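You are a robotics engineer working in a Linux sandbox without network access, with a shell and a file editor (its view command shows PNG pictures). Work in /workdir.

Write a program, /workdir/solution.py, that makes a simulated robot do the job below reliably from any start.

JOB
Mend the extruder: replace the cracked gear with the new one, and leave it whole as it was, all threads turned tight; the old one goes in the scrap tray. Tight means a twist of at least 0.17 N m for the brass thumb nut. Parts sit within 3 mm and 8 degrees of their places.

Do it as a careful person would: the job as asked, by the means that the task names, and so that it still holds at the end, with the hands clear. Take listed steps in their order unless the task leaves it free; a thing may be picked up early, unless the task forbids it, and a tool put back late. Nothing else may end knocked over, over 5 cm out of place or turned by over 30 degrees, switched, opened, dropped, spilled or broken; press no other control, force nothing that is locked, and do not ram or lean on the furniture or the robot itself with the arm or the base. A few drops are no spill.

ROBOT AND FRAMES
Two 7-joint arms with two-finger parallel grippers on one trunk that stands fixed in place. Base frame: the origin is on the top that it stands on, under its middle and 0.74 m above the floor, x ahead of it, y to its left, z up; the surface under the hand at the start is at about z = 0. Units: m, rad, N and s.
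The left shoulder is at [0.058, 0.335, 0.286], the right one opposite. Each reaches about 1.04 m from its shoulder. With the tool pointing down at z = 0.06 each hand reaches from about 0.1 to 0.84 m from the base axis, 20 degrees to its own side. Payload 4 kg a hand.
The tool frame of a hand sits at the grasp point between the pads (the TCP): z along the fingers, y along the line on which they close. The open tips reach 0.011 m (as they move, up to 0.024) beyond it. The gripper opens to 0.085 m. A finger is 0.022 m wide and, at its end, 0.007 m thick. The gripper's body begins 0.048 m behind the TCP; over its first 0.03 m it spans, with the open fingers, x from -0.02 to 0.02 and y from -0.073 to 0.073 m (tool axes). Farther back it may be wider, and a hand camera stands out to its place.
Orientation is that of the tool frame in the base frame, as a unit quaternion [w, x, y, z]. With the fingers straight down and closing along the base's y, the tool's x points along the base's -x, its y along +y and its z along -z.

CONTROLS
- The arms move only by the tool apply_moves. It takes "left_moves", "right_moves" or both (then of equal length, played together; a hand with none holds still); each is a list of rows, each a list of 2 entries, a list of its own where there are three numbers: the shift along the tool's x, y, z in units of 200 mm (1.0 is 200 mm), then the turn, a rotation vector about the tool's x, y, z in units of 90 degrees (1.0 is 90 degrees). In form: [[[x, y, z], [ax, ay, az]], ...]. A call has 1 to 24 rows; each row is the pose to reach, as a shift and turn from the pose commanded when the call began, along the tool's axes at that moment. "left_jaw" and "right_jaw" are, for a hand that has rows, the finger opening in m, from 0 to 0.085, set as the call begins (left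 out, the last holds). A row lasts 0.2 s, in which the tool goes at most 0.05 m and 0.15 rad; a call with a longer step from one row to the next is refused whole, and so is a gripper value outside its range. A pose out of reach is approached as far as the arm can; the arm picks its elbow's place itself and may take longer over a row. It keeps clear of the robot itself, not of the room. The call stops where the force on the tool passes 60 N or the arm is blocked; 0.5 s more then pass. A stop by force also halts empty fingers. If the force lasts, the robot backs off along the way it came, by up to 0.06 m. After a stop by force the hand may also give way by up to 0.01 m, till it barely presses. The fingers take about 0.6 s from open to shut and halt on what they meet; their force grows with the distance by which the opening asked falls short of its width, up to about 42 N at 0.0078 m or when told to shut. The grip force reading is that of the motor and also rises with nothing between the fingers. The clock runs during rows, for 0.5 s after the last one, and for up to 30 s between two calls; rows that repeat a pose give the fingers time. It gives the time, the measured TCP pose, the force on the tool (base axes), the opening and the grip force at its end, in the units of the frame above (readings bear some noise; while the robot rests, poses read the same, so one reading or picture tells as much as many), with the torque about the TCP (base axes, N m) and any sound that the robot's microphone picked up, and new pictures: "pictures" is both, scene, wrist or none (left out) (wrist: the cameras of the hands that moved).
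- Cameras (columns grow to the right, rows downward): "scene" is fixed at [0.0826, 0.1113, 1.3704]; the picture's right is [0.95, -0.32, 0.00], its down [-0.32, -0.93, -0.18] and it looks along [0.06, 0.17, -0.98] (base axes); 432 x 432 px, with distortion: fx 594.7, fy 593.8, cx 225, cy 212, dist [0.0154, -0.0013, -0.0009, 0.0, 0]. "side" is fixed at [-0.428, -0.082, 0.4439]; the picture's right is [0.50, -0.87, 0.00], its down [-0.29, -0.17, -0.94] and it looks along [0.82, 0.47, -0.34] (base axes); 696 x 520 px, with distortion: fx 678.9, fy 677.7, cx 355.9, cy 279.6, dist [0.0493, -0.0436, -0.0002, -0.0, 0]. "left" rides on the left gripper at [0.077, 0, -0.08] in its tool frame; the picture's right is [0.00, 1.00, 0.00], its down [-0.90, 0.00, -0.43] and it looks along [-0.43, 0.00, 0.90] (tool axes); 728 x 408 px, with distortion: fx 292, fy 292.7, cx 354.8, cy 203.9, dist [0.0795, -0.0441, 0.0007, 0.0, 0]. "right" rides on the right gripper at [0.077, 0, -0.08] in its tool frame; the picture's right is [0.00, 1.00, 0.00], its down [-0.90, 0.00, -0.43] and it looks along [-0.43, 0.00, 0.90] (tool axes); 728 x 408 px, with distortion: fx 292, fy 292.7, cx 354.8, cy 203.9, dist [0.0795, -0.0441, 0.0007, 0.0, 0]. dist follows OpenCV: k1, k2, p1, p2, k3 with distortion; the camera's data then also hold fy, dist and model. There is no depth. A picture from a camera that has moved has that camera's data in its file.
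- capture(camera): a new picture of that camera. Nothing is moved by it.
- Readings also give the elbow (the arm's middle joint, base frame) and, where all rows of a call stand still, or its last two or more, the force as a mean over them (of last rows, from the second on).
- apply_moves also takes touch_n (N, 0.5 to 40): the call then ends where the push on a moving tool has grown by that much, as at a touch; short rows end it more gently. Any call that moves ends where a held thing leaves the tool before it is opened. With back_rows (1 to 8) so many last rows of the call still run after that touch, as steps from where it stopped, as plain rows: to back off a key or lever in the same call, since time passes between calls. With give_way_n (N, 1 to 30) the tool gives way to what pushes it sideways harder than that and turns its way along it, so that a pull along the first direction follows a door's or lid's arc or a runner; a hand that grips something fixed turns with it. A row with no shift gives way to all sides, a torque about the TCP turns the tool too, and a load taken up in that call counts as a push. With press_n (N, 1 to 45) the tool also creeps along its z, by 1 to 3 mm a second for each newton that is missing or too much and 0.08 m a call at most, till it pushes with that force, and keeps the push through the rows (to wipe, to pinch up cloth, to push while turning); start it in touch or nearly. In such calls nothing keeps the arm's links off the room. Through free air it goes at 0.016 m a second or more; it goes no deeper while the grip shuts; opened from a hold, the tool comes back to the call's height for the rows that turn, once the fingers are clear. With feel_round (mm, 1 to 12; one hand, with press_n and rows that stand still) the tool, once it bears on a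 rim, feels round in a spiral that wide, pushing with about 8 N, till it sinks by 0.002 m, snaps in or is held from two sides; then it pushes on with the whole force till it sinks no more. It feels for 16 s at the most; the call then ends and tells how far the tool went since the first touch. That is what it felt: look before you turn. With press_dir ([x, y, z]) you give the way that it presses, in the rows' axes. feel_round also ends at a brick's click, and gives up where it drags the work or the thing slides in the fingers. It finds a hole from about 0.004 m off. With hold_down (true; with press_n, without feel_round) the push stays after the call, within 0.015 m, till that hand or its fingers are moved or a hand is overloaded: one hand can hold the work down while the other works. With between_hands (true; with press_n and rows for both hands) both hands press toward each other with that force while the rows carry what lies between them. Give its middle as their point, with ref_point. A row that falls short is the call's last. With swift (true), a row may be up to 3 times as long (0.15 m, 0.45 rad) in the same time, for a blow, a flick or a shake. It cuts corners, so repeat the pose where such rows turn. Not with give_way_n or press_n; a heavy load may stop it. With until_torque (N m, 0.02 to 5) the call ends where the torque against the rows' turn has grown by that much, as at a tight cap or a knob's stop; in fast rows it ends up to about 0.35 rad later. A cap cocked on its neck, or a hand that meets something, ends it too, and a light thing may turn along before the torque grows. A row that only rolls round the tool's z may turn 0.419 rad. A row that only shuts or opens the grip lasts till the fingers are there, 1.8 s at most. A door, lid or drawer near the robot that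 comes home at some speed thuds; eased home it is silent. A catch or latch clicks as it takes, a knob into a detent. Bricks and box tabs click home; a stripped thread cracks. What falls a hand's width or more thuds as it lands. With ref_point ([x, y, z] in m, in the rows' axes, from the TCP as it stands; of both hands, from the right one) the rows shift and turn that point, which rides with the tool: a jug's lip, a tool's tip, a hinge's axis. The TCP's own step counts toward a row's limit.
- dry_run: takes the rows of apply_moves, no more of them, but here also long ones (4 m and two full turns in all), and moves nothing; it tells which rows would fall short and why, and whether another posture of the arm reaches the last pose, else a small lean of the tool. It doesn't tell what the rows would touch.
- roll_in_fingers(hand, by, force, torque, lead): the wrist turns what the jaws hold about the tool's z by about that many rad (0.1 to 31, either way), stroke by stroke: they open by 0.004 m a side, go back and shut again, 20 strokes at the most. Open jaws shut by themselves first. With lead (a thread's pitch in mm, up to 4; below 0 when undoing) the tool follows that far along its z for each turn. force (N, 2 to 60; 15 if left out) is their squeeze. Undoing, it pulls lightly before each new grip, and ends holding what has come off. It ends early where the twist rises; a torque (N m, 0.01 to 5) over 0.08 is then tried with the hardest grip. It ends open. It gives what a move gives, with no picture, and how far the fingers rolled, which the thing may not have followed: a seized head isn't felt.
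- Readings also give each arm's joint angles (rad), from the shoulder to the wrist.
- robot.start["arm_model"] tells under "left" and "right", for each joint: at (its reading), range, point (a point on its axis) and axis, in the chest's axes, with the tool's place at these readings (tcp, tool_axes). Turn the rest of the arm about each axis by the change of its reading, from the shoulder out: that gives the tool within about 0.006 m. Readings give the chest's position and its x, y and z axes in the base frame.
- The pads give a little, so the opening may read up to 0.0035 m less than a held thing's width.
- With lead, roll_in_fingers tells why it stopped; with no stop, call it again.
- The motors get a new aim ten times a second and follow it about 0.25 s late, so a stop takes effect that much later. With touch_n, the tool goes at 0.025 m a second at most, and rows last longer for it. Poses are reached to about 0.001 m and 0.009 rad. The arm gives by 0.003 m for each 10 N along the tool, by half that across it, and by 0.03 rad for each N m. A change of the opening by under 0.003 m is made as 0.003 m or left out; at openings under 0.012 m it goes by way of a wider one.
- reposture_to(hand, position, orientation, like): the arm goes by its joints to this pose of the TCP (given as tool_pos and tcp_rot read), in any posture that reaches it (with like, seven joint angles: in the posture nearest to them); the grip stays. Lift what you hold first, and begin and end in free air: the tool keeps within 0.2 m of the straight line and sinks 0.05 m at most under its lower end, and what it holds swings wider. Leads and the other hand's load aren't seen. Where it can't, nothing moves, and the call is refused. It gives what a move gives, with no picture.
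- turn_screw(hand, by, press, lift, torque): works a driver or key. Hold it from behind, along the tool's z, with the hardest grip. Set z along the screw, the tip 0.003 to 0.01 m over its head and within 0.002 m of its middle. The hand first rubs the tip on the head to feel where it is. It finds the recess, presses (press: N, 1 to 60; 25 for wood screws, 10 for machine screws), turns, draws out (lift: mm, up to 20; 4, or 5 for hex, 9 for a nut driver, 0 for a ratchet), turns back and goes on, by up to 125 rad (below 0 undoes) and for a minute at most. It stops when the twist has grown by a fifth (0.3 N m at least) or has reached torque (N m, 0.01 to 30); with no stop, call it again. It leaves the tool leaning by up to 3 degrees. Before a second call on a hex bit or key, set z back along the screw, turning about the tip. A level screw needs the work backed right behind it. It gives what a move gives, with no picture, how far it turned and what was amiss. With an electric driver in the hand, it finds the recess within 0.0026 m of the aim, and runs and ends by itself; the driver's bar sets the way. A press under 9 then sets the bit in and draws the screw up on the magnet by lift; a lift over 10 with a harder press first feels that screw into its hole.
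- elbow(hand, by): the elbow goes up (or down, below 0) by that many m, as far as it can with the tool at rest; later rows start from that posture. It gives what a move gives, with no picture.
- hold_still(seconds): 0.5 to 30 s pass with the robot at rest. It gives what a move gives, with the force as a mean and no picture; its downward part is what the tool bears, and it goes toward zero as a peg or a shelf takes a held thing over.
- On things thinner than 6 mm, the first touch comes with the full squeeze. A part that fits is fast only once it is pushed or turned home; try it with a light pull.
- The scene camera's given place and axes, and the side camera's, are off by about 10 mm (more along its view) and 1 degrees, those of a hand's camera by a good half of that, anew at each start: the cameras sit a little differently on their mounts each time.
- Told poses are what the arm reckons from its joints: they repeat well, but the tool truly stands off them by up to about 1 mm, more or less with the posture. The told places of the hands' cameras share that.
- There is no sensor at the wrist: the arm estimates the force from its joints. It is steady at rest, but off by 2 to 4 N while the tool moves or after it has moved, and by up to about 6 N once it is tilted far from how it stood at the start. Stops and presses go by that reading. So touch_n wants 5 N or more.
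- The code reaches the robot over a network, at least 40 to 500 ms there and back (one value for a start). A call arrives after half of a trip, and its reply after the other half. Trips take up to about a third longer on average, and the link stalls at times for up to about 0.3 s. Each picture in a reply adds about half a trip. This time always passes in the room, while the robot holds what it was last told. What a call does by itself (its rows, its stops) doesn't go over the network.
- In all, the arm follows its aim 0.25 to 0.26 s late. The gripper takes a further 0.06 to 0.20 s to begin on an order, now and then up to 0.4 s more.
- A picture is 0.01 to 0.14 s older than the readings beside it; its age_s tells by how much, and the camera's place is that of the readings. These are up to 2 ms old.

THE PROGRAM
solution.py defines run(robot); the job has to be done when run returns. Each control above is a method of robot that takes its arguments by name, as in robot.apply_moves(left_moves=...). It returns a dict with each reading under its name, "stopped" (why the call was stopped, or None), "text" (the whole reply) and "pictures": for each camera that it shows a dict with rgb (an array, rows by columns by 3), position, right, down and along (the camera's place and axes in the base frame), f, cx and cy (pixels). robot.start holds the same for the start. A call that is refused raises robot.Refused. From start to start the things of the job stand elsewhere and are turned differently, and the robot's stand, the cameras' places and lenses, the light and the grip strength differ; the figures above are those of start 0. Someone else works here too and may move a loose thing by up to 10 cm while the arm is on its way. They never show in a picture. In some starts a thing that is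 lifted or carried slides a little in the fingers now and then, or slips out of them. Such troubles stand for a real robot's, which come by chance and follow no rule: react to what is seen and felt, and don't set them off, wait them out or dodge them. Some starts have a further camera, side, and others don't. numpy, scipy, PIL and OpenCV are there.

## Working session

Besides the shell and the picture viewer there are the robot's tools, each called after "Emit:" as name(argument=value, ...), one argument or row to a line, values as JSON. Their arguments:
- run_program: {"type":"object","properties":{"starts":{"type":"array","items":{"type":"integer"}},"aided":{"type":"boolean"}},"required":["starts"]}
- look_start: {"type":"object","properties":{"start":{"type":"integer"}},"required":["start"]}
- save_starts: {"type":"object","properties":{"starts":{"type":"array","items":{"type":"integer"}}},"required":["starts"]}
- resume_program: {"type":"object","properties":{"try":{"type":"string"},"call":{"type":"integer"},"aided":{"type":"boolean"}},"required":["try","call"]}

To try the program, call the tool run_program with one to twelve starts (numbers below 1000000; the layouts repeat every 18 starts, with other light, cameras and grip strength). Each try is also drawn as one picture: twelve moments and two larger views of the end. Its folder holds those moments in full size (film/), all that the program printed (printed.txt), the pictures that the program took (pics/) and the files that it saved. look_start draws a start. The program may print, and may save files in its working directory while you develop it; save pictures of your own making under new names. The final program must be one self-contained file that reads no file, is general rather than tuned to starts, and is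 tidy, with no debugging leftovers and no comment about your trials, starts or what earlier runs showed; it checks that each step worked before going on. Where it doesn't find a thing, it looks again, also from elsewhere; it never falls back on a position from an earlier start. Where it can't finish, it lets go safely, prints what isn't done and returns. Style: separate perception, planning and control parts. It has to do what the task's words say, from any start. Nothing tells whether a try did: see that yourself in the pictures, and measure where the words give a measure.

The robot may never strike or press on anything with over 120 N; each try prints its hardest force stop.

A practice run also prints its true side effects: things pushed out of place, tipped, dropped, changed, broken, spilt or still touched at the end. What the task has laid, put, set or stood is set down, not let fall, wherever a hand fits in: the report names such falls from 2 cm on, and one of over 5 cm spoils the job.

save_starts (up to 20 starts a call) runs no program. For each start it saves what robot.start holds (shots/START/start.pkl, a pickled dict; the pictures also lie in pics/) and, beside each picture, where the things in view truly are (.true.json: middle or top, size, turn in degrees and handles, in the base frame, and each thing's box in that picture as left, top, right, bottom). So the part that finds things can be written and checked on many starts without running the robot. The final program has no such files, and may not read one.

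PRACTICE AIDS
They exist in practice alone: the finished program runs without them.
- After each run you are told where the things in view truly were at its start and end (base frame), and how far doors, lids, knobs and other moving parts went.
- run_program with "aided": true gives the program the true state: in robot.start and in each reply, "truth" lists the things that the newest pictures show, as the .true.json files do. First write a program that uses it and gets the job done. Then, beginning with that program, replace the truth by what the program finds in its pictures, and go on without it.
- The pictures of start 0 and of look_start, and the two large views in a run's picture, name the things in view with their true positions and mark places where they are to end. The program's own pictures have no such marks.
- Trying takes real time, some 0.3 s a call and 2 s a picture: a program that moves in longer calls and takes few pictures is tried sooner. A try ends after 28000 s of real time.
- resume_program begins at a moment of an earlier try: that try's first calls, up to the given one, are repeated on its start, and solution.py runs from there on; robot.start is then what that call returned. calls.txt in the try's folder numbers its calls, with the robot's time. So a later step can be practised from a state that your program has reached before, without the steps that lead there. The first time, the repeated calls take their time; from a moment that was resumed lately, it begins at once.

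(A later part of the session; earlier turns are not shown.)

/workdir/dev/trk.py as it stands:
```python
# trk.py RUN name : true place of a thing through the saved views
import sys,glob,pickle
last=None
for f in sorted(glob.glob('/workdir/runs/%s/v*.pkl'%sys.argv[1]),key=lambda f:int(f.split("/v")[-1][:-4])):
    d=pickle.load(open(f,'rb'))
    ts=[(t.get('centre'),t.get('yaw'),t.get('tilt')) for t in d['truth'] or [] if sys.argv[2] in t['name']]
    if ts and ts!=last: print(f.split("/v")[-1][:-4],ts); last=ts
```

```bash
cd /workdir && ls && cat build.sh && ls runs | tail -20
```

```text
build.sh
dev
pics
runs
shots
solution.py
solution_042.py
src
src_024
src_028
src_029
src_032
src_034
src_035
src_042
start0
#!/bin/bash
# build.sh [dev]
cd /workdir; cat src/p*.py > solution.py
[ "$1" = dev ] && cat dev/shim.py >> solution.py
[ -n "$2" ] && cat "$2" >> solution.py
python -c "import ast;ast.parse(open('/workdir/solution.py').read())" && wc -l solution.py
042_start1008
042_start1009
042_start1010
042_start1011
042_start1012
043_start1004
043_start1007
044_start1004
045_start1004
045_start1007
045_start326
045_start327
045_start328
045_start329
045_start330
045_start331
045_start332
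045_start333
045_start334
045_start335
```

```bash
cd /workdir/dev && python lg.py 045_start331 215 280 | cut -c1-220 | head -150
```

```text
#215 t459.5 r go<grasp<fetch n2 p[0.1871 0.2904 0.0727] y-60.1 l-0.3 o0.0472 g0 F[0.8, -0.1, -0.2] q7 -2.29 e0.03
#216 t461.4 r descend<close_on<grasp n6 p[0.1879 0.2914 0.0428] y-60.0 l0.2 o0.0472 g0 F[0.5, 1.2, -0.2] q7 -2.28 e0.03
#217 t462.8 r set_jaw<close_on<grasp n1 j0.0 p[0.1873 0.2912 0.0428] y-60.0 l0.2 o0.0000 g33 F[-0.6, 0.7, 1.0] q7 -2.28 e0.03
#218 t464.2 r set_jaw<close_on<grasp n1 j0.047 p[0.1874 0.2911 0.0426] y-60.0 l0.2 o0.0475 g0 F[-0.6, 0.8, 1.1] q7 -2.28 e0.03
#219 t465.3 r go<close_on<grasp n2 p[0.1871 0.2907 0.1132] y-60.1 l-0.0 o0.0475 g0 F[-0.2, 1.5, -0.4] q7 -2.29 e0.03
#221 t466.5 r go<travel<hover n1 j0.047 p[0.188 0.2911 0.1129] y-59.5 l-0.1 o0.0475 g0 F[-1.5, 1.4, -0.2] q7 -2.29 e0.03
 search idler bridge reach 0.035 score 0.17 [0.1625 0.3103 0. ]
 locate idler bridge NONE
 search idler bridge reach 0.13 score 0.24 [0.1271 0.3168 0. ]
 locate idler bridge NONE
#224 t469.5 r go<travel<travel_to_any n5 p[0.192 0.2884 0.2011] y-26.8 l0.1 o0.0475 g0 F[-1.0, 1.1, -0.8] q7 -1.77 e0.01
 search idler bridge reach 0.25 score 0.50 [0.1546 0.3404 0. ]
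 search idler bridge reach 0.11 score 0.32 [0.1302 0.289 0.038 ]
#227 t472.4 r go<travel<travel_to_any n3 p[0.1741 0.3253 0.1294] y-37.9 l9.7 o0.0475 g0 F[0.0, -0.7, 0.6] q7 -1.89 e0.01
#230 t475.8 r go<travel<travel_to_any n10 p[0.1873 0.2387 0.1604] y23.5 l0.9 o0.0475 g0 F[0.3, 0.1, 1.4] q7 -0.97 e-0.02
#231 t478.3 r go<travel<travel_to_any n9 p[0.1957 0.2802 0.1298] y81.8 l-0.2 o0.0475 g0 F[-1.3, 0.3, 0.0] q7 -0.07 e-0.05
#234 t481.3 r go<travel<travel_to_any n8 p[0.2153 0.2823 0.1458] y145.1 l0.1 o0.0475 g0 F[-0.9, -0.1, 0.6] q7 0.98 e-0.08
#235 t482.9 elbow tuck_elbow<go<travel n0 {'hand': 'right', 'by': 0.3} p[0.2148 0.2824 0.1457] y145.0 l0.1 o0.0475 g0 F[0.2, 0.7, 0.2] q7 1.13 e-0.03
#236 t485.0 r go<travel<travel_to_any n7 p[0.2149 0.2985 0.1309] y-172.7 l0.0 o0.0475 g0 F[-0.5, 2.0, 0.0] q7 1.80 e-0.05
 posture idler bridge 0.81 [228, 232, 237] [0.1473 0.3686 0.017 ] tilt 0 low 0.0 ERR [-0.7 -1.4 0. ] yaw 1.0 
#239 t504.7 r go<retire<ready n13 p[0.3736 0.0356 0.3436] y179.9 l-0.3 o0.0475 g0 F[-0.5, 1.7, 1.1] q7 2.16 e-0.04
#240 dry travel<approach<pinch | left hand would fall short: row 16, 17, 18, 19, 20, 21, 22, 23, 24 (row 16: the arm would meet the robot's body; short by 0.011 m and 0.087 rad; no clear posture reach
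#241 dry travel<approach<pinch | left hand would fall short: row 14, 15, 16, 17, 18, 20, 21, 22 (row 14: the arm would meet the robot's body; short by 0.011 m and 0.122 rad; no clear posture reaches t
#242 dry travel<approach<pinch | left hand would fall short: row 18, 19, 20 (row 18: the arm would meet the robot's body; short by 0.041 m and 0.122 rad; no clear posture reaches the last pose from he
 TROUBLE Blocked the left hand has no way there
#244 t519.5 l go<travel<approach n10 j0.047 p[0.1382 0.5852 0.2646] y131.4 l45.2 o0.0472 g0 F[0.1, -0.4, 0.7] q7 -0.31 e-0.04
#245 t522.3 l go<travel<approach n10 j0.047 p[0.1414 0.4064 0.1133] y98.1 l45.0 o0.0472 g0 F[0.0, 0.3, 1.1] q7 0.02 e-0.02
#246 t525.8 l descend<close_on<pinch n14 p[0.1426 0.4076 0.0437] y98.0 l44.9 o0.0472 g0 F[0.3, 0.3, 1.1] q7 0.11 e-0.02
#247 t527.2 l set_jaw<close_on<pinch n1 j0.0 p[0.1425 0.4077 0.0438] y98.0 l44.8 o0.0360 g41 F[0.1, 0.5, 1.3] q7 0.11 e-0.02
#248 t530.9 l ease_up<pinch<recover n15 {'touch_n': 13} p[0.1422 0.4077 0.1133] y98.0 l44.8 o0.0360 g41 F[-1.3, 1.3, -1.1] q7 0.00 e-0.02
#250 t536.1 l go<travel<set_down n12 p[0.1942 0.2043 0.1692] y24.9 l44.5 o0.0360 g41 F[-0.5, -1.1, 2.2] q7 -0.44 e0.06
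#251 t539.0 l go<travel<set_down n11 p[0.0233 0.1601 0.1251] y-35.6 l45.1 o0.0360 g41 F[-1.3, -3.0, -0.5] q7 -0.63 e0.13
#252 t540.8 elbow tuck_elbow<go<travel n0 {'hand': 'left', 'by': 0.3} p[0.0233 0.1601 0.1252] y-35.6 l45.0 o0.0360 g41 F[1.1, -3.5, 0.8] q7 -0.31 e0.04
#253 t543.7 l go<travel<set_down n11 p[ 0.207 -0.0096 0.0825] y-90.1 l44.6 o0.0360 g41 F[-0.2, -0.1, 0.4] q7 0.06 e0.05
#254 t546.5 l descend<set_down<lay_aside n10 p[ 0.2062 -0.0098 0.0438] y-90.1 l44.9 o0.0360 g41 F[0.9, -2.4, 1.3] q7 0.04 e0.05 STOP row 10 (left hand): touch
#255 t547.8 l set_jaw<release<set_down n1 j0.047 p[ 0.2062 -0.0098 0.0437] y-90.1 l44.9 o0.0469 g0 F[0.9, -2.5, 1.9] q7 0.04 e0.05
#256 t550.5 l set_down<lay_aside<turn_up n10 p[ 0.2063 -0.0445 0.0796] y-90.1 l44.9 o0.0469 g0 F[0.9, -0.8, -1.2] q7 0.07 e0.04
#257 t551.3 l go<set_down<lay_aside n1 p[ 0.2076 -0.0442 0.1137] y-90.1 l44.6 o0.0469 g0 F[-0.3, -1.0, -0.1] q7 0.09 e0.04
#259 t560.7 l go<retire<ready n11 p[0.1634 0.2934 0.2448] y-74.8 l43.8 o0.0469 g0 F[-1.2, -2.0, -1.9] q7 0.17 e0.02
#260 t564.1 l go<retire<ready n10 p[0.1976 0.591 0.3552] y-13.6 l41.4 o0.0469 g0 F[0.1, -1.0, 0.7] q7 0.89 e-0.04
#261 t565.7 l inch_along<go<retire n1 p[0.1945 0.593 0.3523] y-13.1 l41.2 o0.0469 g0 F[-0.1, -1.7, 3.5] q7 0.90 e-0.04
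#262 t569.2 l go<retire<ready n10 p[0.0618 0.8098 0.3404] y-0.3 l0.2 o0.0469 g0 F[0.7, -1.1, 1.5] q7 1.78 e-0.06
#264 t572.0 r go<travel<travel_to_any n8 p[0.2208 0.0238 0.1998] y158.1 l0.0 o0.0475 g0 F[-0.5, 1.1, 0.3] q7 1.47 e-0.05
 search idler bridge reach 0.25 score 1.00 [0.2065 0.0256 0. ]
 search idler bridge reach 0.11 score 0.35 [0.022 0.1472 0.038 ]
#267 t574.9 r go<travel<travel_to_any n2 p[0.222 0.0242 0.1303] y172.4 l-0.0 o0.0475 g0 F[-0.4, 1.6, 0.9] q7 1.64 e-0.06
#270 t579.1 r go<travel<travel_to_any n14 p[0.2024 0.0114 0.13 ] y67.2 l-0.1 o0.0475 g0 F[0.3, 0.8, 0.2] q7 0.07 e0.01
#273 t582.9 r go<travel<travel_to_any n12 p[0.1921 0.0309 0.13 ] y-22.3 l-0.2 o0.0475 g0 F[-0.5, 0.3, 0.8] q7 -1.30 e0.06
 posture idler bridge 0.93 [268, 271, 274] [0.2049 0.0274 0.017 ] tilt 0 low 0.0 ERR [-1.1 -0.6 0. ] yaw -179.0 
VERDICT recovered idler bridge from 222 0.81/t0/z0 0.93/t0/z0
#276 t602.9 r go<travel<hover n9 j0.047 p[0.2045 0.0275 0.113 ] y-90.0 l-0.1 o0.0475 g0 F[0.1, 0.6, 0.8] q7 -2.21 e0.11
#277 t604.5 elbow tuck_elbow<go<travel n0 {'hand': 'right', 'by': 0.3} p[0.205 0.0277 0.1125] y-89.8 l-0.1 o0.0475 g0 F[0.6, 1.4, -0.1] q7 -2.41 e0.07
 search idler bridge reach 0.035 score 0.94 [0.2062 0.0274 0. ]
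 locate idler bridge 0.76 [0.206 0.0277 0. ] ERR [ 0. -0.3 -0. ] yaw 0.1 
#280 t608.3 r go<travel<hover n12 j0.047 p[0.2055 0.0277 0.1131] y3.4 l0.3 o0.0475 g0 F[1.1, 1.3, 1.0] q7 -1.08 e0.00
```

```bash
cd /workdir/dev && python trk.py 045_start331 bridge | cut -c1-200 | head -60
```

```text
011 [([0.088, 0.19, 0.055], 97.0, 0)]
174 [([0.187, 0.291, 0.017], 120.0, 0)]
222 [([0.148, 0.37, 0.017], 97.0, 0)]
265 [([0.206, 0.028, 0.017], -91.0, 0)]
292 [([0.087, 0.19, 0.118], 97.0, 0)]
297 [([0.088, 0.191, 0.055], 97.0, 0)]
```

```bash
cd /workdir && ./build.sh && cp solution.py solution_046.py && rm -rf src_046 && cp -r src src_046 && python dev/lint.py 120 v; grep -n "open(\|pickle\|truth\|import " solution.py
```

```text
2658 solution.py

6:import copy
7:import itertools
8:import re
9:from contextlib import suppress
10:from dataclasses import dataclass, replace
11:from functools import cached_property
13:import cv2
14:import numpy as np
15:from scipy import ndimage
16:from scipy.sparse.csgraph import dijkstra
17:from scipy.spatial.transform import Rotation
```

Emit:
run_program(
  starts=[1013,1014,1015,1016,1017,1018,1019,1020,1021,1022,1024,1025],
)

```text
start 1013: the program ran to its end; ended at 844 s after 407 calls; force stops 0; side effects: none; picture: runs/046_start1013/film.png
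truly, at the start (base frame, m): gear middle [0.259, 0.295, 0.013], turned 175.0 degrees; idler bridge middle [0.149, 0.212, 0.055], turned -140.0 degrees; brass thumb nut middle [0.192, 0.248, 0.078], turned -140.0 degrees; brass thumb nut middle [0.107, 0.175, 0.078], turned -140.0 degrees; cracked gear middle [0.143, 0.207, 0.052], turned -140.0 degrees; tray top [0.361, 0.421, 0.004], turned -105.0 degrees; leaflet middle [0.317, 0.098, 0.133], turned -135.0 degrees; scrap tray middle [0.361, 0.421, 0.015], turned -105.0 degrees
truly, at the end (base frame, m): gear middle [0.143, 0.206, 0.052], turned 152.0 degrees; idler bridge middle [0.149, 0.211, 0.055], turned -140.0 degrees; brass thumb nut middle [0.192, 0.248, 0.078], turned -78.0 degrees; brass thumb nut middle [0.107, 0.175, 0.078], turned -82.0 degrees; cracked gear middle [0.36, 0.421, 0.017], turned -107.0 degrees; tray top [0.361, 0.421, 0.004], turned -105.0 degrees; leaflet middle [0.317, 0.098, 0.133], turned -135.0 degrees
Done: finding the parts.
Done: taking the first nut off.
Done: taking the second nut off.
Done: taking the bridge off.
Done: taking the cracked gear off.
Done: putting the cracked gear in the tray.
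Done: fitting the new gear.
Done: fitting the bridge.
Done: tightening the second nut.
Done: tightening the first nut.
Done: going over the nuts again.

start 1014: the program ran to its end; ended at 958 s after 504 calls; force stops 0; side effects: none; picture: runs/046_start1014/film.png
truly, at the start (base frame, m): gear middle [0.139, 0.269, 0.013], turned 90.0 degrees; idler bridge middle [0.066, 0.157, 0.055], turned -133.0 degrees; brass thumb nut middle [0.105, 0.197, 0.078], turned -133.0 degrees; brass thumb nut middle [0.028, 0.116, 0.078], turned -133.0 degrees; cracked gear middle [0.061, 0.151, 0.052], turned -133.0 degrees; tray top [0.296, 0.346, 0.004], turned -54.0 degrees; leaflet middle [0.371, 0.043, 0.133], turned -123.0 degrees; scrap tray middle [0.296, 0.346, 0.015], turned -54.0 degrees
truly, at the end (base frame, m): gear middle [0.061, 0.151, 0.052], turned 87.0 degrees; idler bridge middle [0.067, 0.156, 0.055], turned -133.0 degrees; brass thumb nut middle [0.105, 0.197, 0.078], turned 109.0 degrees; brass thumb nut middle [0.028, 0.116, 0.078], turned -80.0 degrees; cracked gear middle [0.295, 0.345, 0.017], turned -137.0 degrees; tray top [0.296, 0.346, 0.004], turned -54.0 degrees; leaflet middle [0.371, 0.043, 0.133], turned -123.0 degrees
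Done: finding the parts.
Done: taking the first nut off.
Done: taking the second nut off.
Done: taking the bridge off.
Done: taking the cracked gear off.
Done: putting the cracked gear in the tray.
Done: fitting the new gear.
Done: fitting the bridge.
Done: tightening the second nut.
Done: tightening the first nut.
Done: going over the nuts again.

start 1015: the program ran to its end; ended at 1112 s after 564 calls; force stops 0; side effects: none; picture: runs/046_start1015/film.png
truly, at the start (base frame, m): gear middle [0.124, 0.066, 0.013], turned 128.0 degrees; idler bridge middle [0.088, 0.19, 0.055], turned 97.0 degrees; brass thumb nut middle [0.094, 0.135, 0.078], turned 97.0 degrees; brass thumb nut middle [0.081, 0.246, 0.078], turned 97.0 degrees; cracked gear middle [0.087, 0.198, 0.052], turned 97.0 degrees; tray top [0.122, -0.196, 0.004], turned 91.0 degrees; scrap tray middle [0.122, -0.196, 0.015], turned 91.0 degrees
truly, at the end (base frame, m): gear middle [0.087, 0.198, 0.052], turned -28.0 degrees; idler bridge middle [0.088, 0.191, 0.055], turned 97.0 degrees; brass thumb nut middle [0.094, 0.135, 0.078], turned 23.0 degrees; brass thumb nut middle [0.081, 0.246, 0.078], turned -44.0 degrees; cracked gear middle [0.124, -0.194, 0.017], turned 163.0 degrees; tray top [0.122, -0.196, 0.004], turned 91.0 degrees; orange t-shirt middle [-0.05, 0.708, 0.002], its own corners (two of the hem, then the upper outer ends) [[0.161, 0.9, 0.002], [0.2, 0.569, 0.002], [-0.135, 0.444, 0.003], [-0.194, 0.945, 0.003]], the middle of its top edge [-0.251, 0.684, 0.002], 100% lying open
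Done: finding the parts.
Done: taking the first nut off.
Done: taking the second nut off.
Done: taking the bridge off.
Done: taking the cracked gear off.
Done: putting the cracked gear in the tray.
Done: fitting the new gear.
Done: fitting the bridge.
Done: tightening the second nut.
Done: tightening the first nut.
Done: going over the nuts again.

start 1016: the program ran to its end; ended at 848 s after 424 calls; force stops 0; side effects: none; picture: runs/046_start1016/film.png
truly, at the start (base frame, m): gear middle [0.256, 0.318, 0.013], turned -19.0 degrees; idler bridge middle [0.098, 0.187, 0.055], turned -137.0 degrees; brass thumb nut middle [0.139, 0.225, 0.078], turned -137.0 degrees; brass thumb nut middle [0.057, 0.149, 0.078], turned -137.0 degrees; cracked gear middle [0.092, 0.181, 0.052], turned -137.0 degrees; tray top [0.382, 0.477, 0.004], turned -121.0 degrees; leaflet middle [0.384, 0.033, 0.133], turned -133.0 degrees; scrap tray middle [0.382, 0.477, 0.015], turned -121.0 degrees
truly, at the end (base frame, m): gear middle [0.092, 0.181, 0.052], turned -40.0 degrees; idler bridge middle [0.099, 0.187, 0.055], turned -137.0 degrees; brass thumb nut middle [0.139, 0.225, 0.078], turned 151.0 degrees; brass thumb nut middle [0.057, 0.149, 0.078], turned -78.0 degrees; cracked gear middle [0.38, 0.476, 0.017], turned 143.0 degrees; tray top [0.382, 0.477, 0.004], turned -121.0 degrees; leaflet middle [0.384, 0.033, 0.133], turned -133.0 degrees
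Done: finding the parts.
Done: taking the first nut off.
Done: taking the second nut off.
Done: taking the bridge off.
Done: taking the cracked gear off.
Done: putting the cracked gear in the tray.
Done: fitting the new gear.
Done: fitting the bridge.
Done: tightening the second nut.
Done: tightening the first nut.
Done: going over the nuts again.

start 1017: the program ran to its end; ended at 981 s after 516 calls; force stops 0; side effects: none; picture: runs/046_start1017/film.png
truly, at the start (base frame, m): gear middle [0.235, 0.461, 0.013], turned 74.0 degrees; idler bridge middle [0.088, 0.2, 0.055], turned -138.0 degrees; brass thumb nut middle [0.13, 0.237, 0.078], turned -138.0 degrees; brass thumb nut middle [0.046, 0.162, 0.078], turned -138.0 degrees; cracked gear middle [0.082, 0.194, 0.052], turned -138.0 degrees; tray top [0.475, 0.441, 0.004], turned -138.0 degrees; leaflet middle [0.454, 0.079, 0.133], turned -132.0 degrees; scrap tray middle [0.475, 0.441, 0.015], turned -138.0 degrees
truly, at the end (base frame, m): gear middle [0.082, 0.195, 0.052], turned -28.0 degrees; idler bridge middle [0.088, 0.2, 0.055], turned -138.0 degrees; brass thumb nut middle [0.13, 0.237, 0.078], turned 51.0 degrees; brass thumb nut middle [0.046, 0.162, 0.078], turned -81.0 degrees; cracked gear middle [0.474, 0.441, 0.017], turned -133.0 degrees; tray top [0.475, 0.441, 0.004], turned -138.0 degrees; leaflet middle [0.454, 0.079, 0.133], turned -132.0 degrees
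Done: finding the parts.
Done: taking the first nut off.
Done: taking the second nut off.
Done: taking the bridge off.
Done: taking the cracked gear off.
Done: putting the cracked gear in the tray.
Done: fitting the new gear.
Done: fitting the bridge.
Done: tightening the second nut.
Done: tightening the first nut.
Done: going over the nuts again.

start 1018: the program ran to its end; ended at 864 s after 470 calls; force stops 0; side effects: none; picture: runs/046_start1018/film.png
truly, at the start (base frame, m): gear middle [0.265, 0.386, 0.013], turned 40.0 degrees; idler bridge middle [0.116, 0.201, 0.055], turned -140.0 degrees; brass thumb nut middle [0.159, 0.236, 0.078], turned -140.0 degrees; brass thumb nut middle [0.073, 0.165, 0.078], turned -140.0 degrees; cracked gear middle [0.109, 0.195, 0.052], turned -140.0 degrees; tray top [0.441, 0.472, 0.004], turned -140.0 degrees; leaflet middle [0.451, 0.075, 0.133], turned -150.0 degrees; scrap tray middle [0.441, 0.472, 0.015], turned -140.0 degrees
truly, at the end (base frame, m): gear middle [0.11, 0.195, 0.052], turned 40.0 degrees; idler bridge middle [0.116, 0.2, 0.055], turned -140.0 degrees; brass thumb nut middle [0.159, 0.236, 0.078], turned -169.0 degrees; brass thumb nut middle [0.073, 0.165, 0.078], turned -88.0 degrees; cracked gear middle [0.441, 0.474, 0.017], turned -131.0 degrees; tray top [0.441, 0.472, 0.004], turned -140.0 degrees; leaflet middle [0.451, 0.075, 0.133], turned -150.0 degrees
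Done: finding the parts.
Done: taking the first nut off.
Done: taking the second nut off.
Done: taking the bridge off.
Done: taking the cracked gear off.
Done: putting the cracked gear in the tray.
Done: fitting the new gear.
Done: fitting the bridge.
Done: tightening the second nut.
Done: tightening the first nut.
Done: going over the nuts again.

start 1019: the program ran to its end; ended at 922 s after 493 calls; force stops 0; side effects: none; picture: runs/046_start1019/film.png
truly, at the start (base frame, m): gear middle [0.269, 0.313, 0.013], turned -177.0 degrees; idler bridge middle [0.101, 0.192, 0.055], turned -138.0 degrees; brass thumb nut middle [0.142, 0.23, 0.078], turned -138.0 degrees; brass thumb nut middle [0.059, 0.155, 0.078], turned -138.0 degrees; cracked gear middle [0.095, 0.187, 0.052], turned -138.0 degrees; tray top [0.483, 0.452, 0.004], turned -155.0 degrees; scrap tray middle [0.483, 0.452, 0.015], turned -155.0 degrees; leaflet middle [0.371, -0.017, 0.133], turned -154.0 degrees
truly, at the end (base frame, m): gear middle [0.095, 0.187, 0.052], turned 139.0 degrees; idler bridge middle [0.101, 0.193, 0.055], turned -138.0 degrees; brass thumb nut middle [0.142, 0.23, 0.078], turned -57.0 degrees; brass thumb nut middle [0.059, 0.155, 0.078], turned -87.0 degrees; cracked gear middle [0.482, 0.452, 0.017], turned -131.0 degrees; tray top [0.483, 0.452, 0.004], turned -155.0 degrees; leaflet middle [0.371, -0.017, 0.133], turned -154.0 degrees
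Done: finding the parts.
Done: taking the first nut off.
Done: taking the second nut off.
Done: taking the bridge off.
Done: taking the cracked gear off.
Done: putting the cracked gear in the tray.
Done: fitting the new gear.
Done: fitting the bridge.
Done: tightening the second nut.
Done: tightening the first nut.
Done: going over the nuts again.

start 1020: the program ran to its end; ended at 983 s after 482 calls; force stops 0; side effects: none; picture: runs/046_start1020/film.png
truly, at the start (base frame, m): gear middle [0.321, 0.417, 0.013], turned 56.0 degrees; idler bridge middle [0.085, 0.183, 0.055], turned -136.0 degrees; brass thumb nut middle [0.125, 0.222, 0.078], turned -136.0 degrees; brass thumb nut middle [0.044, 0.145, 0.078], turned -136.0 degrees; cracked gear middle [0.079, 0.178, 0.052], turned -136.0 degrees; tray top [0.4, 0.537, 0.004], turned -117.0 degrees; scrap tray middle [0.4, 0.537, 0.015], turned -117.0 degrees; leaflet middle [0.403, 0.181, 0.133], turned -133.0 degrees
truly, at the end (base frame, m): gear middle [0.08, 0.178, 0.052], turned 18.0 degrees; idler bridge middle [0.085, 0.184, 0.055], turned -136.0 degrees; brass thumb nut middle [0.125, 0.222, 0.078], turned -172.0 degrees; brass thumb nut middle [0.044, 0.145, 0.078], turned -72.0 degrees; cracked gear middle [0.4, 0.538, 0.017], turned 142.0 degrees; tray top [0.4, 0.537, 0.004], turned -117.0 degrees; leaflet middle [0.403, 0.181, 0.133], turned -133.0 degrees
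Done: finding the parts.
Done: taking the first nut off.
Done: taking the second nut off.
Done: taking the bridge off.
Done: taking the cracked gear off.
Done: putting the cracked gear in the tray.
Done: fitting the new gear.
Done: fitting the bridge.
Done: tightening the second nut.
Done: tightening the first nut.
Done: going over the nuts again.

start 1021: the program ran to its end; ended at 696 s after 393 calls; force stops 0; side effects: none; picture: runs/046_start1021/film.png
truly, at the start (base frame, m): gear middle [0.278, 0.334, 0.013], turned 109.0 degrees; idler bridge middle [0.067, 0.166, 0.055], turned -133.0 degrees; brass thumb nut middle [0.105, 0.207, 0.078], turned -133.0 degrees; brass thumb nut middle [0.029, 0.125, 0.078], turned -133.0 degrees; cracked gear middle [0.062, 0.16, 0.052], turned -133.0 degrees; tray top [0.241, 0.474, 0.004], turned -36.0 degrees; leaflet middle [0.353, 0.138, 0.133], turned -132.0 degrees; scrap tray middle [0.241, 0.474, 0.015], turned -36.0 degrees
truly, at the end (base frame, m): gear middle [0.278, 0.334, 0.013], turned 109.0 degrees; idler bridge middle [0.188, 0.287, 0.017], turned 120.0 degrees; brass thumb nut middle [-0.053, 0.207, 0.007], turned -57.0 degrees; brass thumb nut middle [0.128, -0.053, 0.007], turned 103.0 degrees; cracked gear middle [0.242, 0.474, 0.017], turned 41.0 degrees; tray top [0.241, 0.474, 0.004], turned -36.0 degrees; scrap tray middle [0.241, 0.474, 0.015], turned -36.0 degrees; leaflet middle [0.353, 0.138, 0.133], turned -132.0 degrees
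Done: finding the parts.
Done: taking the first nut off.
Done: taking the second nut off.
Done: taking the bridge off.
Done: taking the cracked gear off.
Done: putting the cracked gear in the tray.
Stopped while fitting the new gear: the new gear could not be stood up again.
The left hand did not get clear: the left hand has no way there.
The left hand did not get clear: the left hand has no way there.
Not done: fitting the new gear, fitting the bridge, tightening the second nut, tightening the first nut, going over the nuts again.

start 1022: the program ran to its end; ended at 957 s after 483 calls; force stops 0; side effects: none; picture: runs/046_start1022/film.png
truly, at the start (base frame, m): gear middle [0.193, 0.335, 0.013], turned 122.0 degrees; idler bridge middle [0.111, 0.221, 0.055], turned -138.0 degrees; brass thumb nut middle [0.153, 0.258, 0.078], turned -138.0 degrees; brass thumb nut middle [0.07, 0.183, 0.078], turned -138.0 degrees; cracked gear middle [0.106, 0.215, 0.052], turned -138.0 degrees; tray top [0.462, 0.517, 0.004], turned -111.0 degrees; leaflet middle [0.443, 0.073, 0.133], turned -130.0 degrees; scrap tray middle [0.462, 0.517, 0.015], turned -111.0 degrees
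truly, at the end (base frame, m): gear middle [0.106, 0.216, 0.052], turned 41.0 degrees; idler bridge middle [0.112, 0.221, 0.055], turned -138.0 degrees; brass thumb nut middle [0.153, 0.258, 0.078], turned 133.0 degrees; brass thumb nut middle [0.07, 0.183, 0.078], turned 84.0 degrees; cracked gear middle [0.462, 0.517, 0.017], turned -141.0 degrees; tray top [0.462, 0.517, 0.004], turned -111.0 degrees; leaflet middle [0.443, 0.073, 0.133], turned -130.0 degrees
Done: finding the parts.
Done: taking the first nut off.
Done: taking the second nut off.
Done: taking the bridge off.
Done: taking the cracked gear off.
Done: putting the cracked gear in the tray.
Done: fitting the new gear.
Done: fitting the bridge.
Done: tightening the second nut.
Done: tightening the first nut.
Done: going over the nuts again.

start 1024: the program ran to its end; ended at 811 s after 391 calls; force stops 0; side effects: none; picture: runs/046_start1024/film.png
truly, at the start (base frame, m): gear middle [0.286, 0.322, 0.013], turned -24.0 degrees; idler bridge middle [0.082, 0.17, 0.055], turned -134.0 degrees; brass thumb nut middle [0.121, 0.21, 0.078], turned -134.0 degrees; brass thumb nut middle [0.043, 0.13, 0.078], turned -134.0 degrees; cracked gear middle [0.076, 0.164, 0.052], turned -134.0 degrees; tray top [0.298, 0.477, 0.004], turned -50.0 degrees; leaflet middle [0.436, 0.014, 0.133], turned -140.0 degrees; scrap tray middle [0.298, 0.477, 0.015], turned -50.0 degrees
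truly, at the end (base frame, m): gear middle [0.076, 0.165, 0.052], turned -37.0 degrees; idler bridge middle [0.082, 0.171, 0.055], turned -134.0 degrees; brass thumb nut middle [0.121, 0.21, 0.078], turned -163.0 degrees; brass thumb nut middle [0.043, 0.13, 0.078], turned -103.0 degrees; cracked gear middle [0.297, 0.477, 0.017], turned 138.0 degrees; tray top [0.298, 0.477, 0.004], turned -50.0 degrees; leaflet middle [0.436, 0.014, 0.133], turned -140.0 degrees
Done: finding the parts.
Done: taking the first nut off.
Done: taking the second nut off.
Done: taking the bridge off.
Done: taking the cracked gear off.
Done: putting the cracked gear in the tray.
Done: fitting the new gear.
Done: fitting the bridge.
Done: tightening the second nut.
Done: tightening the first nut.
Done: going over the nuts again.

start 1025: the program ran to its end; ended at 976 s after 478 calls; force stops 0; side effects: none; picture: runs/046_start1025/film.png
truly, at the start (base frame, m): gear middle [0.218, 0.37, 0.013], turned -134.0 degrees; idler bridge middle [0.13, 0.196, 0.055], turned -141.0 degrees; brass thumb nut middle [0.173, 0.232, 0.078], turned -141.0 degrees; brass thumb nut middle [0.087, 0.16, 0.078], turned -141.0 degrees; cracked gear middle [0.124, 0.191, 0.052], turned -141.0 degrees; tray top [0.543, 0.424, 0.004], turned -159.0 degrees; leaflet middle [0.297, 0.098, 0.133], turned -145.0 degrees; scrap tray middle [0.543, 0.424, 0.015], turned -159.0 degrees
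truly, at the end (base frame, m): gear middle [0.124, 0.191, 0.052], turned -142.0 degrees; idler bridge middle [0.13, 0.196, 0.055], turned -141.0 degrees; brass thumb nut middle [0.173, 0.232, 0.078], turned -122.0 degrees; brass thumb nut middle [0.087, 0.16, 0.078], turned -100.0 degrees; cracked gear middle [0.541, 0.424, 0.017], turned -139.0 degrees; tray top [0.543, 0.424, 0.004], turned -159.0 degrees; leaflet middle [0.297, 0.098, 0.133], turned -145.0 degrees
Done: finding the parts.
Done: taking the first nut off.
Done: taking the second nut off.
Done: taking the bridge off.
Done: taking the cracked gear off.
Done: putting the cracked gear in the tray.
Done: fitting the new gear.
Done: fitting the bridge.
Done: tightening the second nut.
Done: tightening the first nut.
Done: going over the nuts again.
```

View /workdir/runs/046_start1021/film.png

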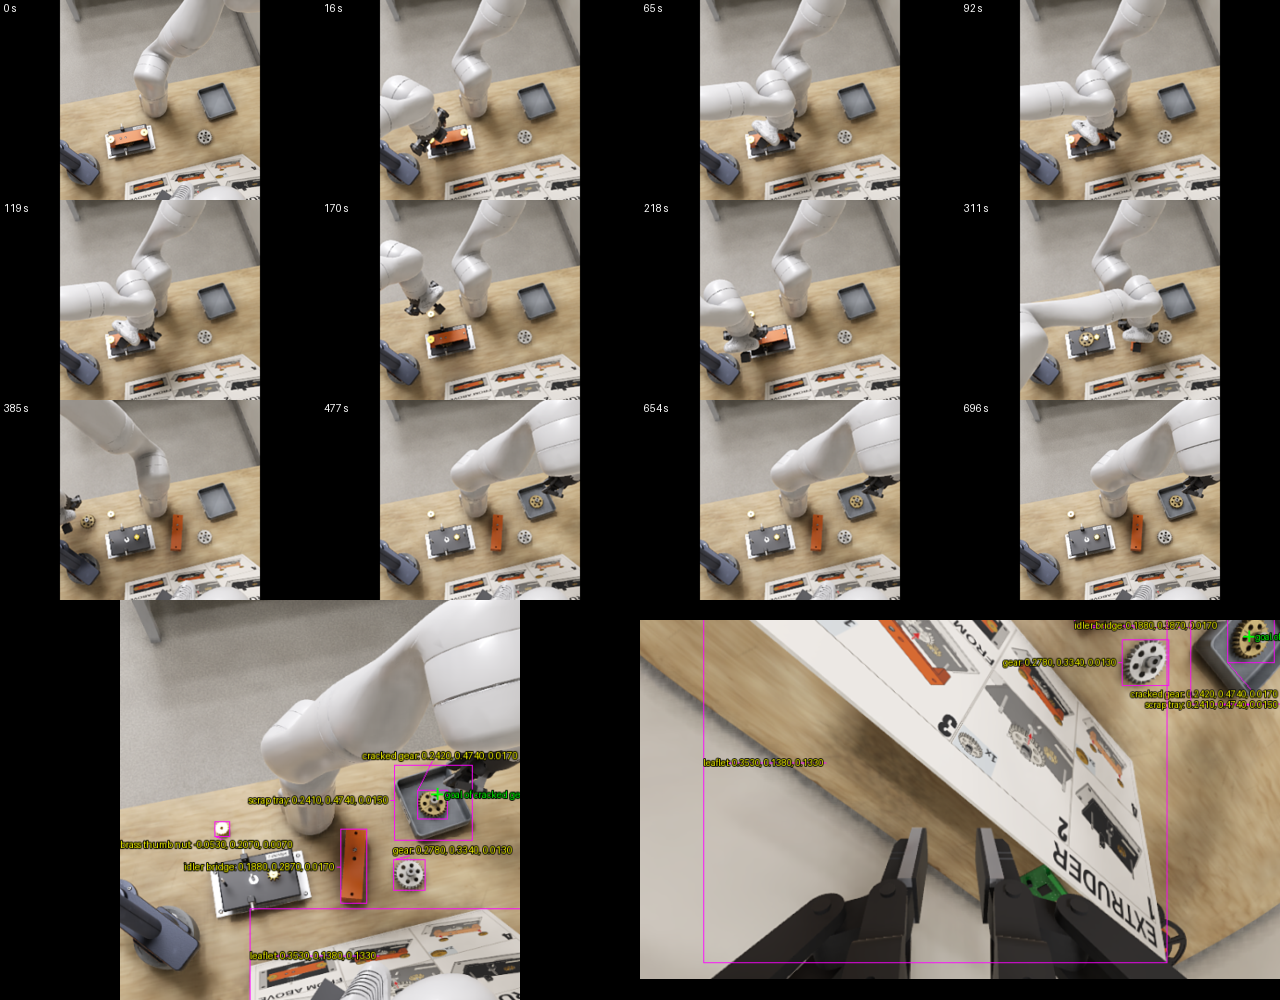

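```bash
cd /workdir; ls runs/046_start1021 runs/046_start1021/pics | head -150; sed -n 195,400p runs/046_start1021/calls.txt | cut -c1-170
```

```text
runs/046_start1021:
calls.txt
film
film.png
pics
printed.txt
solution.py

runs/046_start1021/pics:
000_left.json
000_left.png
000_right.json
000_right.png
000_scene.json
000_scene.png
000_side.json
000_side.png
003_scene.json
003_scene.png
006_scene.json
006_scene.png
009_right.json
009_right.png
010_scene.json
010_scene.png
013_right.json
013_right.png
017_right.json
017_right.png
020_right.json
020_right.png
024_right.json
024_right.png
031_right.json
031_right.png
034_right.json
034_right.png
090_right.json
090_right.png
102_right.json
102_right.png
141_right.json
141_right.png
153_right.json
153_right.png
161_right.json
161_right.png
172_right.json
172_right.png
178_right.json
178_right.png
183_right.json
183_right.png
192_right.json
192_right.png
205_left.json
205_left.png
209_left.json
209_left.png
212_left.json
212_left.png
216_left.json
216_left.png
221_left.json
221_left.png
224_left.json
224_left.png
227_left.json
227_left.png
233_left.json
233_left.png
238_left.json
238_left.png
247_left.json
247_left.png
260_left.json
260_left.png
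195 402.0 s elbow
196 404.4 s apply_moves
197 405.7 s elbow
198 405.8 s capture
199 406.9 s apply_moves
200 408.7 s apply_moves
201 409.5 s apply_moves
202 409.6 s capture
203 410.8 s apply_moves
204 412.1 s elbow
205 414.1 s dry_run
206 416.7 s apply_moves
207 419.3 s apply_moves
208 421.3 s elbow
209 424.7 s apply_moves
210 426.0 s elbow
211 426.1 s capture
212 427.3 s elbow
213 427.4 s dry_run
214 428.6 s apply_moves
215 429.5 s elbow
216 432.2 s apply_moves
217 433.2 s apply_moves
218 434.2 s apply_moves
219 435.9 s elbow
220 436.1 s dry_run
221 437.1 s apply_moves
222 438.3 s elbow
223 438.4 s capture
224 439.6 s elbow
225 440.0 s dry_run
226 440.6 s dry_run
227 442.3 s dry_run
228 444.7 s dry_run
229 445.2 s dry_run
230 445.8 s dry_run
231 448.0 s dry_run
232 450.5 s dry_run
233 452.8 s dry_run
234 454.1 s elbow
235 454.6 s dry_run
236 455.0 s dry_run
237 457.1 s dry_run
238 459.5 s dry_run
239 460.2 s dry_run
240 461.7 s dry_run
241 464.4 s dry_run
242 466.8 s dry_run
243 469.0 s dry_run
244 470.2 s elbow
245 470.6 s dry_run
246 471.0 s dry_run
247 472.8 s dry_run
248 475.0 s dry_run
249 475.8 s dry_run
250 477.3 s dry_run
251 480.0 s dry_run
252 482.5 s dry_run
253 485.0 s dry_run
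254 486.3 s elbow
255 486.7 s dry_run
256 487.2 s dry_run
257 489.2 s dry_run
258 491.7 s dry_run
259 492.4 s dry_run
260 493.8 s dry_run
261 496.4 s dry_run
262 498.7 s dry_run
263 500.8 s dry_run
264 502.1 s elbow
265 502.4 s dry_run
266 502.8 s dry_run
267 504.5 s dry_run
268 506.6 s dry_run
269 507.3 s dry_run
270 508.6 s dry_run
271 511.3 s dry_run
272 513.8 s dry_run
273 516.3 s dry_run
274 517.6 s elbow
275 518.0 s dry_run
276 518.5 s dry_run
277 520.5 s dry_run
278 523.0 s dry_run
279 523.7 s dry_run
280 525.1 s dry_run
281 527.7 s dry_run
282 530.0 s dry_run
283 532.2 s dry_run
284 533.5 s elbow
285 533.8 s dry_run
286 534.2 s dry_run
287 536.1 s dry_run
288 538.3 s dry_run
289 539.1 s dry_run
290 540.3 s dry_run
291 542.7 s dry_run
292 545.0 s dry_run
293 547.2 s dry_run
294 548.5 s elbow
295 548.9 s dry_run
296 549.3 s dry_run
297 551.1 s dry_run
298 553.3 s dry_run
299 554.1 s dry_run
300 555.4 s dry_run
301 557.8 s dry_run
302 560.3 s dry_run
303 562.6 s dry_run
304 563.9 s elbow
305 564.2 s dry_run
306 564.7 s dry_run
307 566.5 s dry_run
308 568.7 s dry_run
309 569.4 s dry_run
310 570.7 s dry_run
311 573.1 s dry_run
312 575.3 s dry_run
313 577.6 s dry_run
314 578.8 s elbow
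315 579.1 s dry_run
316 579.6 s dry_run
317 581.4 s dry_run
318 583.5 s dry_run
319 584.3 s dry_run
320 585.6 s dry_run
321 588.0 s dry_run
322 590.2 s dry_run
323 592.5 s dry_run
324 593.7 s elbow
325 594.2 s dry_run
326 594.6 s dry_run
327 596.5 s dry_run
328 598.8 s dry_run
329 599.5 s dry_run
330 600.8 s dry_run
331 603.2 s dry_run
332 605.5 s dry_run
333 607.7 s dry_run
334 608.9 s elbow
335 609.3 s dry_run
336 609.8 s dry_run
337 611.9 s dry_run
338 614.4 s dry_run
339 615.2 s dry_run
340 616.6 s dry_run
341 619.4 s dry_run
342 621.6 s dry_run
343 623.7 s dry_run
344 624.9 s elbow
345 625.2 s dry_run
346 625.7 s dry_run
347 627.5 s dry_run
348 629.6 s dry_run
349 630.2 s dry_run
350 631.5 s dry_run
351 633.9 s dry_run
352 636.1 s dry_run
353 638.3 s dry_run
354 639.5 s elbow
355 639.9 s dry_run
356 640.3 s dry_run
357 642.1 s dry_run
358 644.3 s dry_run
359 645.0 s dry_run
360 646.3 s dry_run
361 648.6 s dry_run
362 650.9 s dry_run
363 653.1 s dry_run
364 654.4 s elbow
365 654.7 s dry_run
366 655.1 s dry_run
367 656.9 s dry_run
368 659.0 s dry_run
369 659.9 s dry_run
370 661.1 s dry_run
371 663.5 s dry_run
372 665.7 s dry_run
373 667.9 s dry_run
374 668.8 s elbow
375 669.1 s dry_run
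376 669.6 s dry_run
377 671.4 s dry_run
378 673.6 s dry_run
379 674.3 s dry_run
380 675.5 s dry_run
381 677.8 s dry_run
382 680.0 s dry_run
383 682.1 s dry_run
384 683.0 s elbow
385 683.4 s dry_run
386 683.8 s dry_run
387 685.6 s dry_run
388 687.6 s dry_run
389 688.5 s dry_run
390 689.7 s dry_run
391 692.0 s dry_run
392 694.2 s dry_run
393 696.4 s dry_run
```

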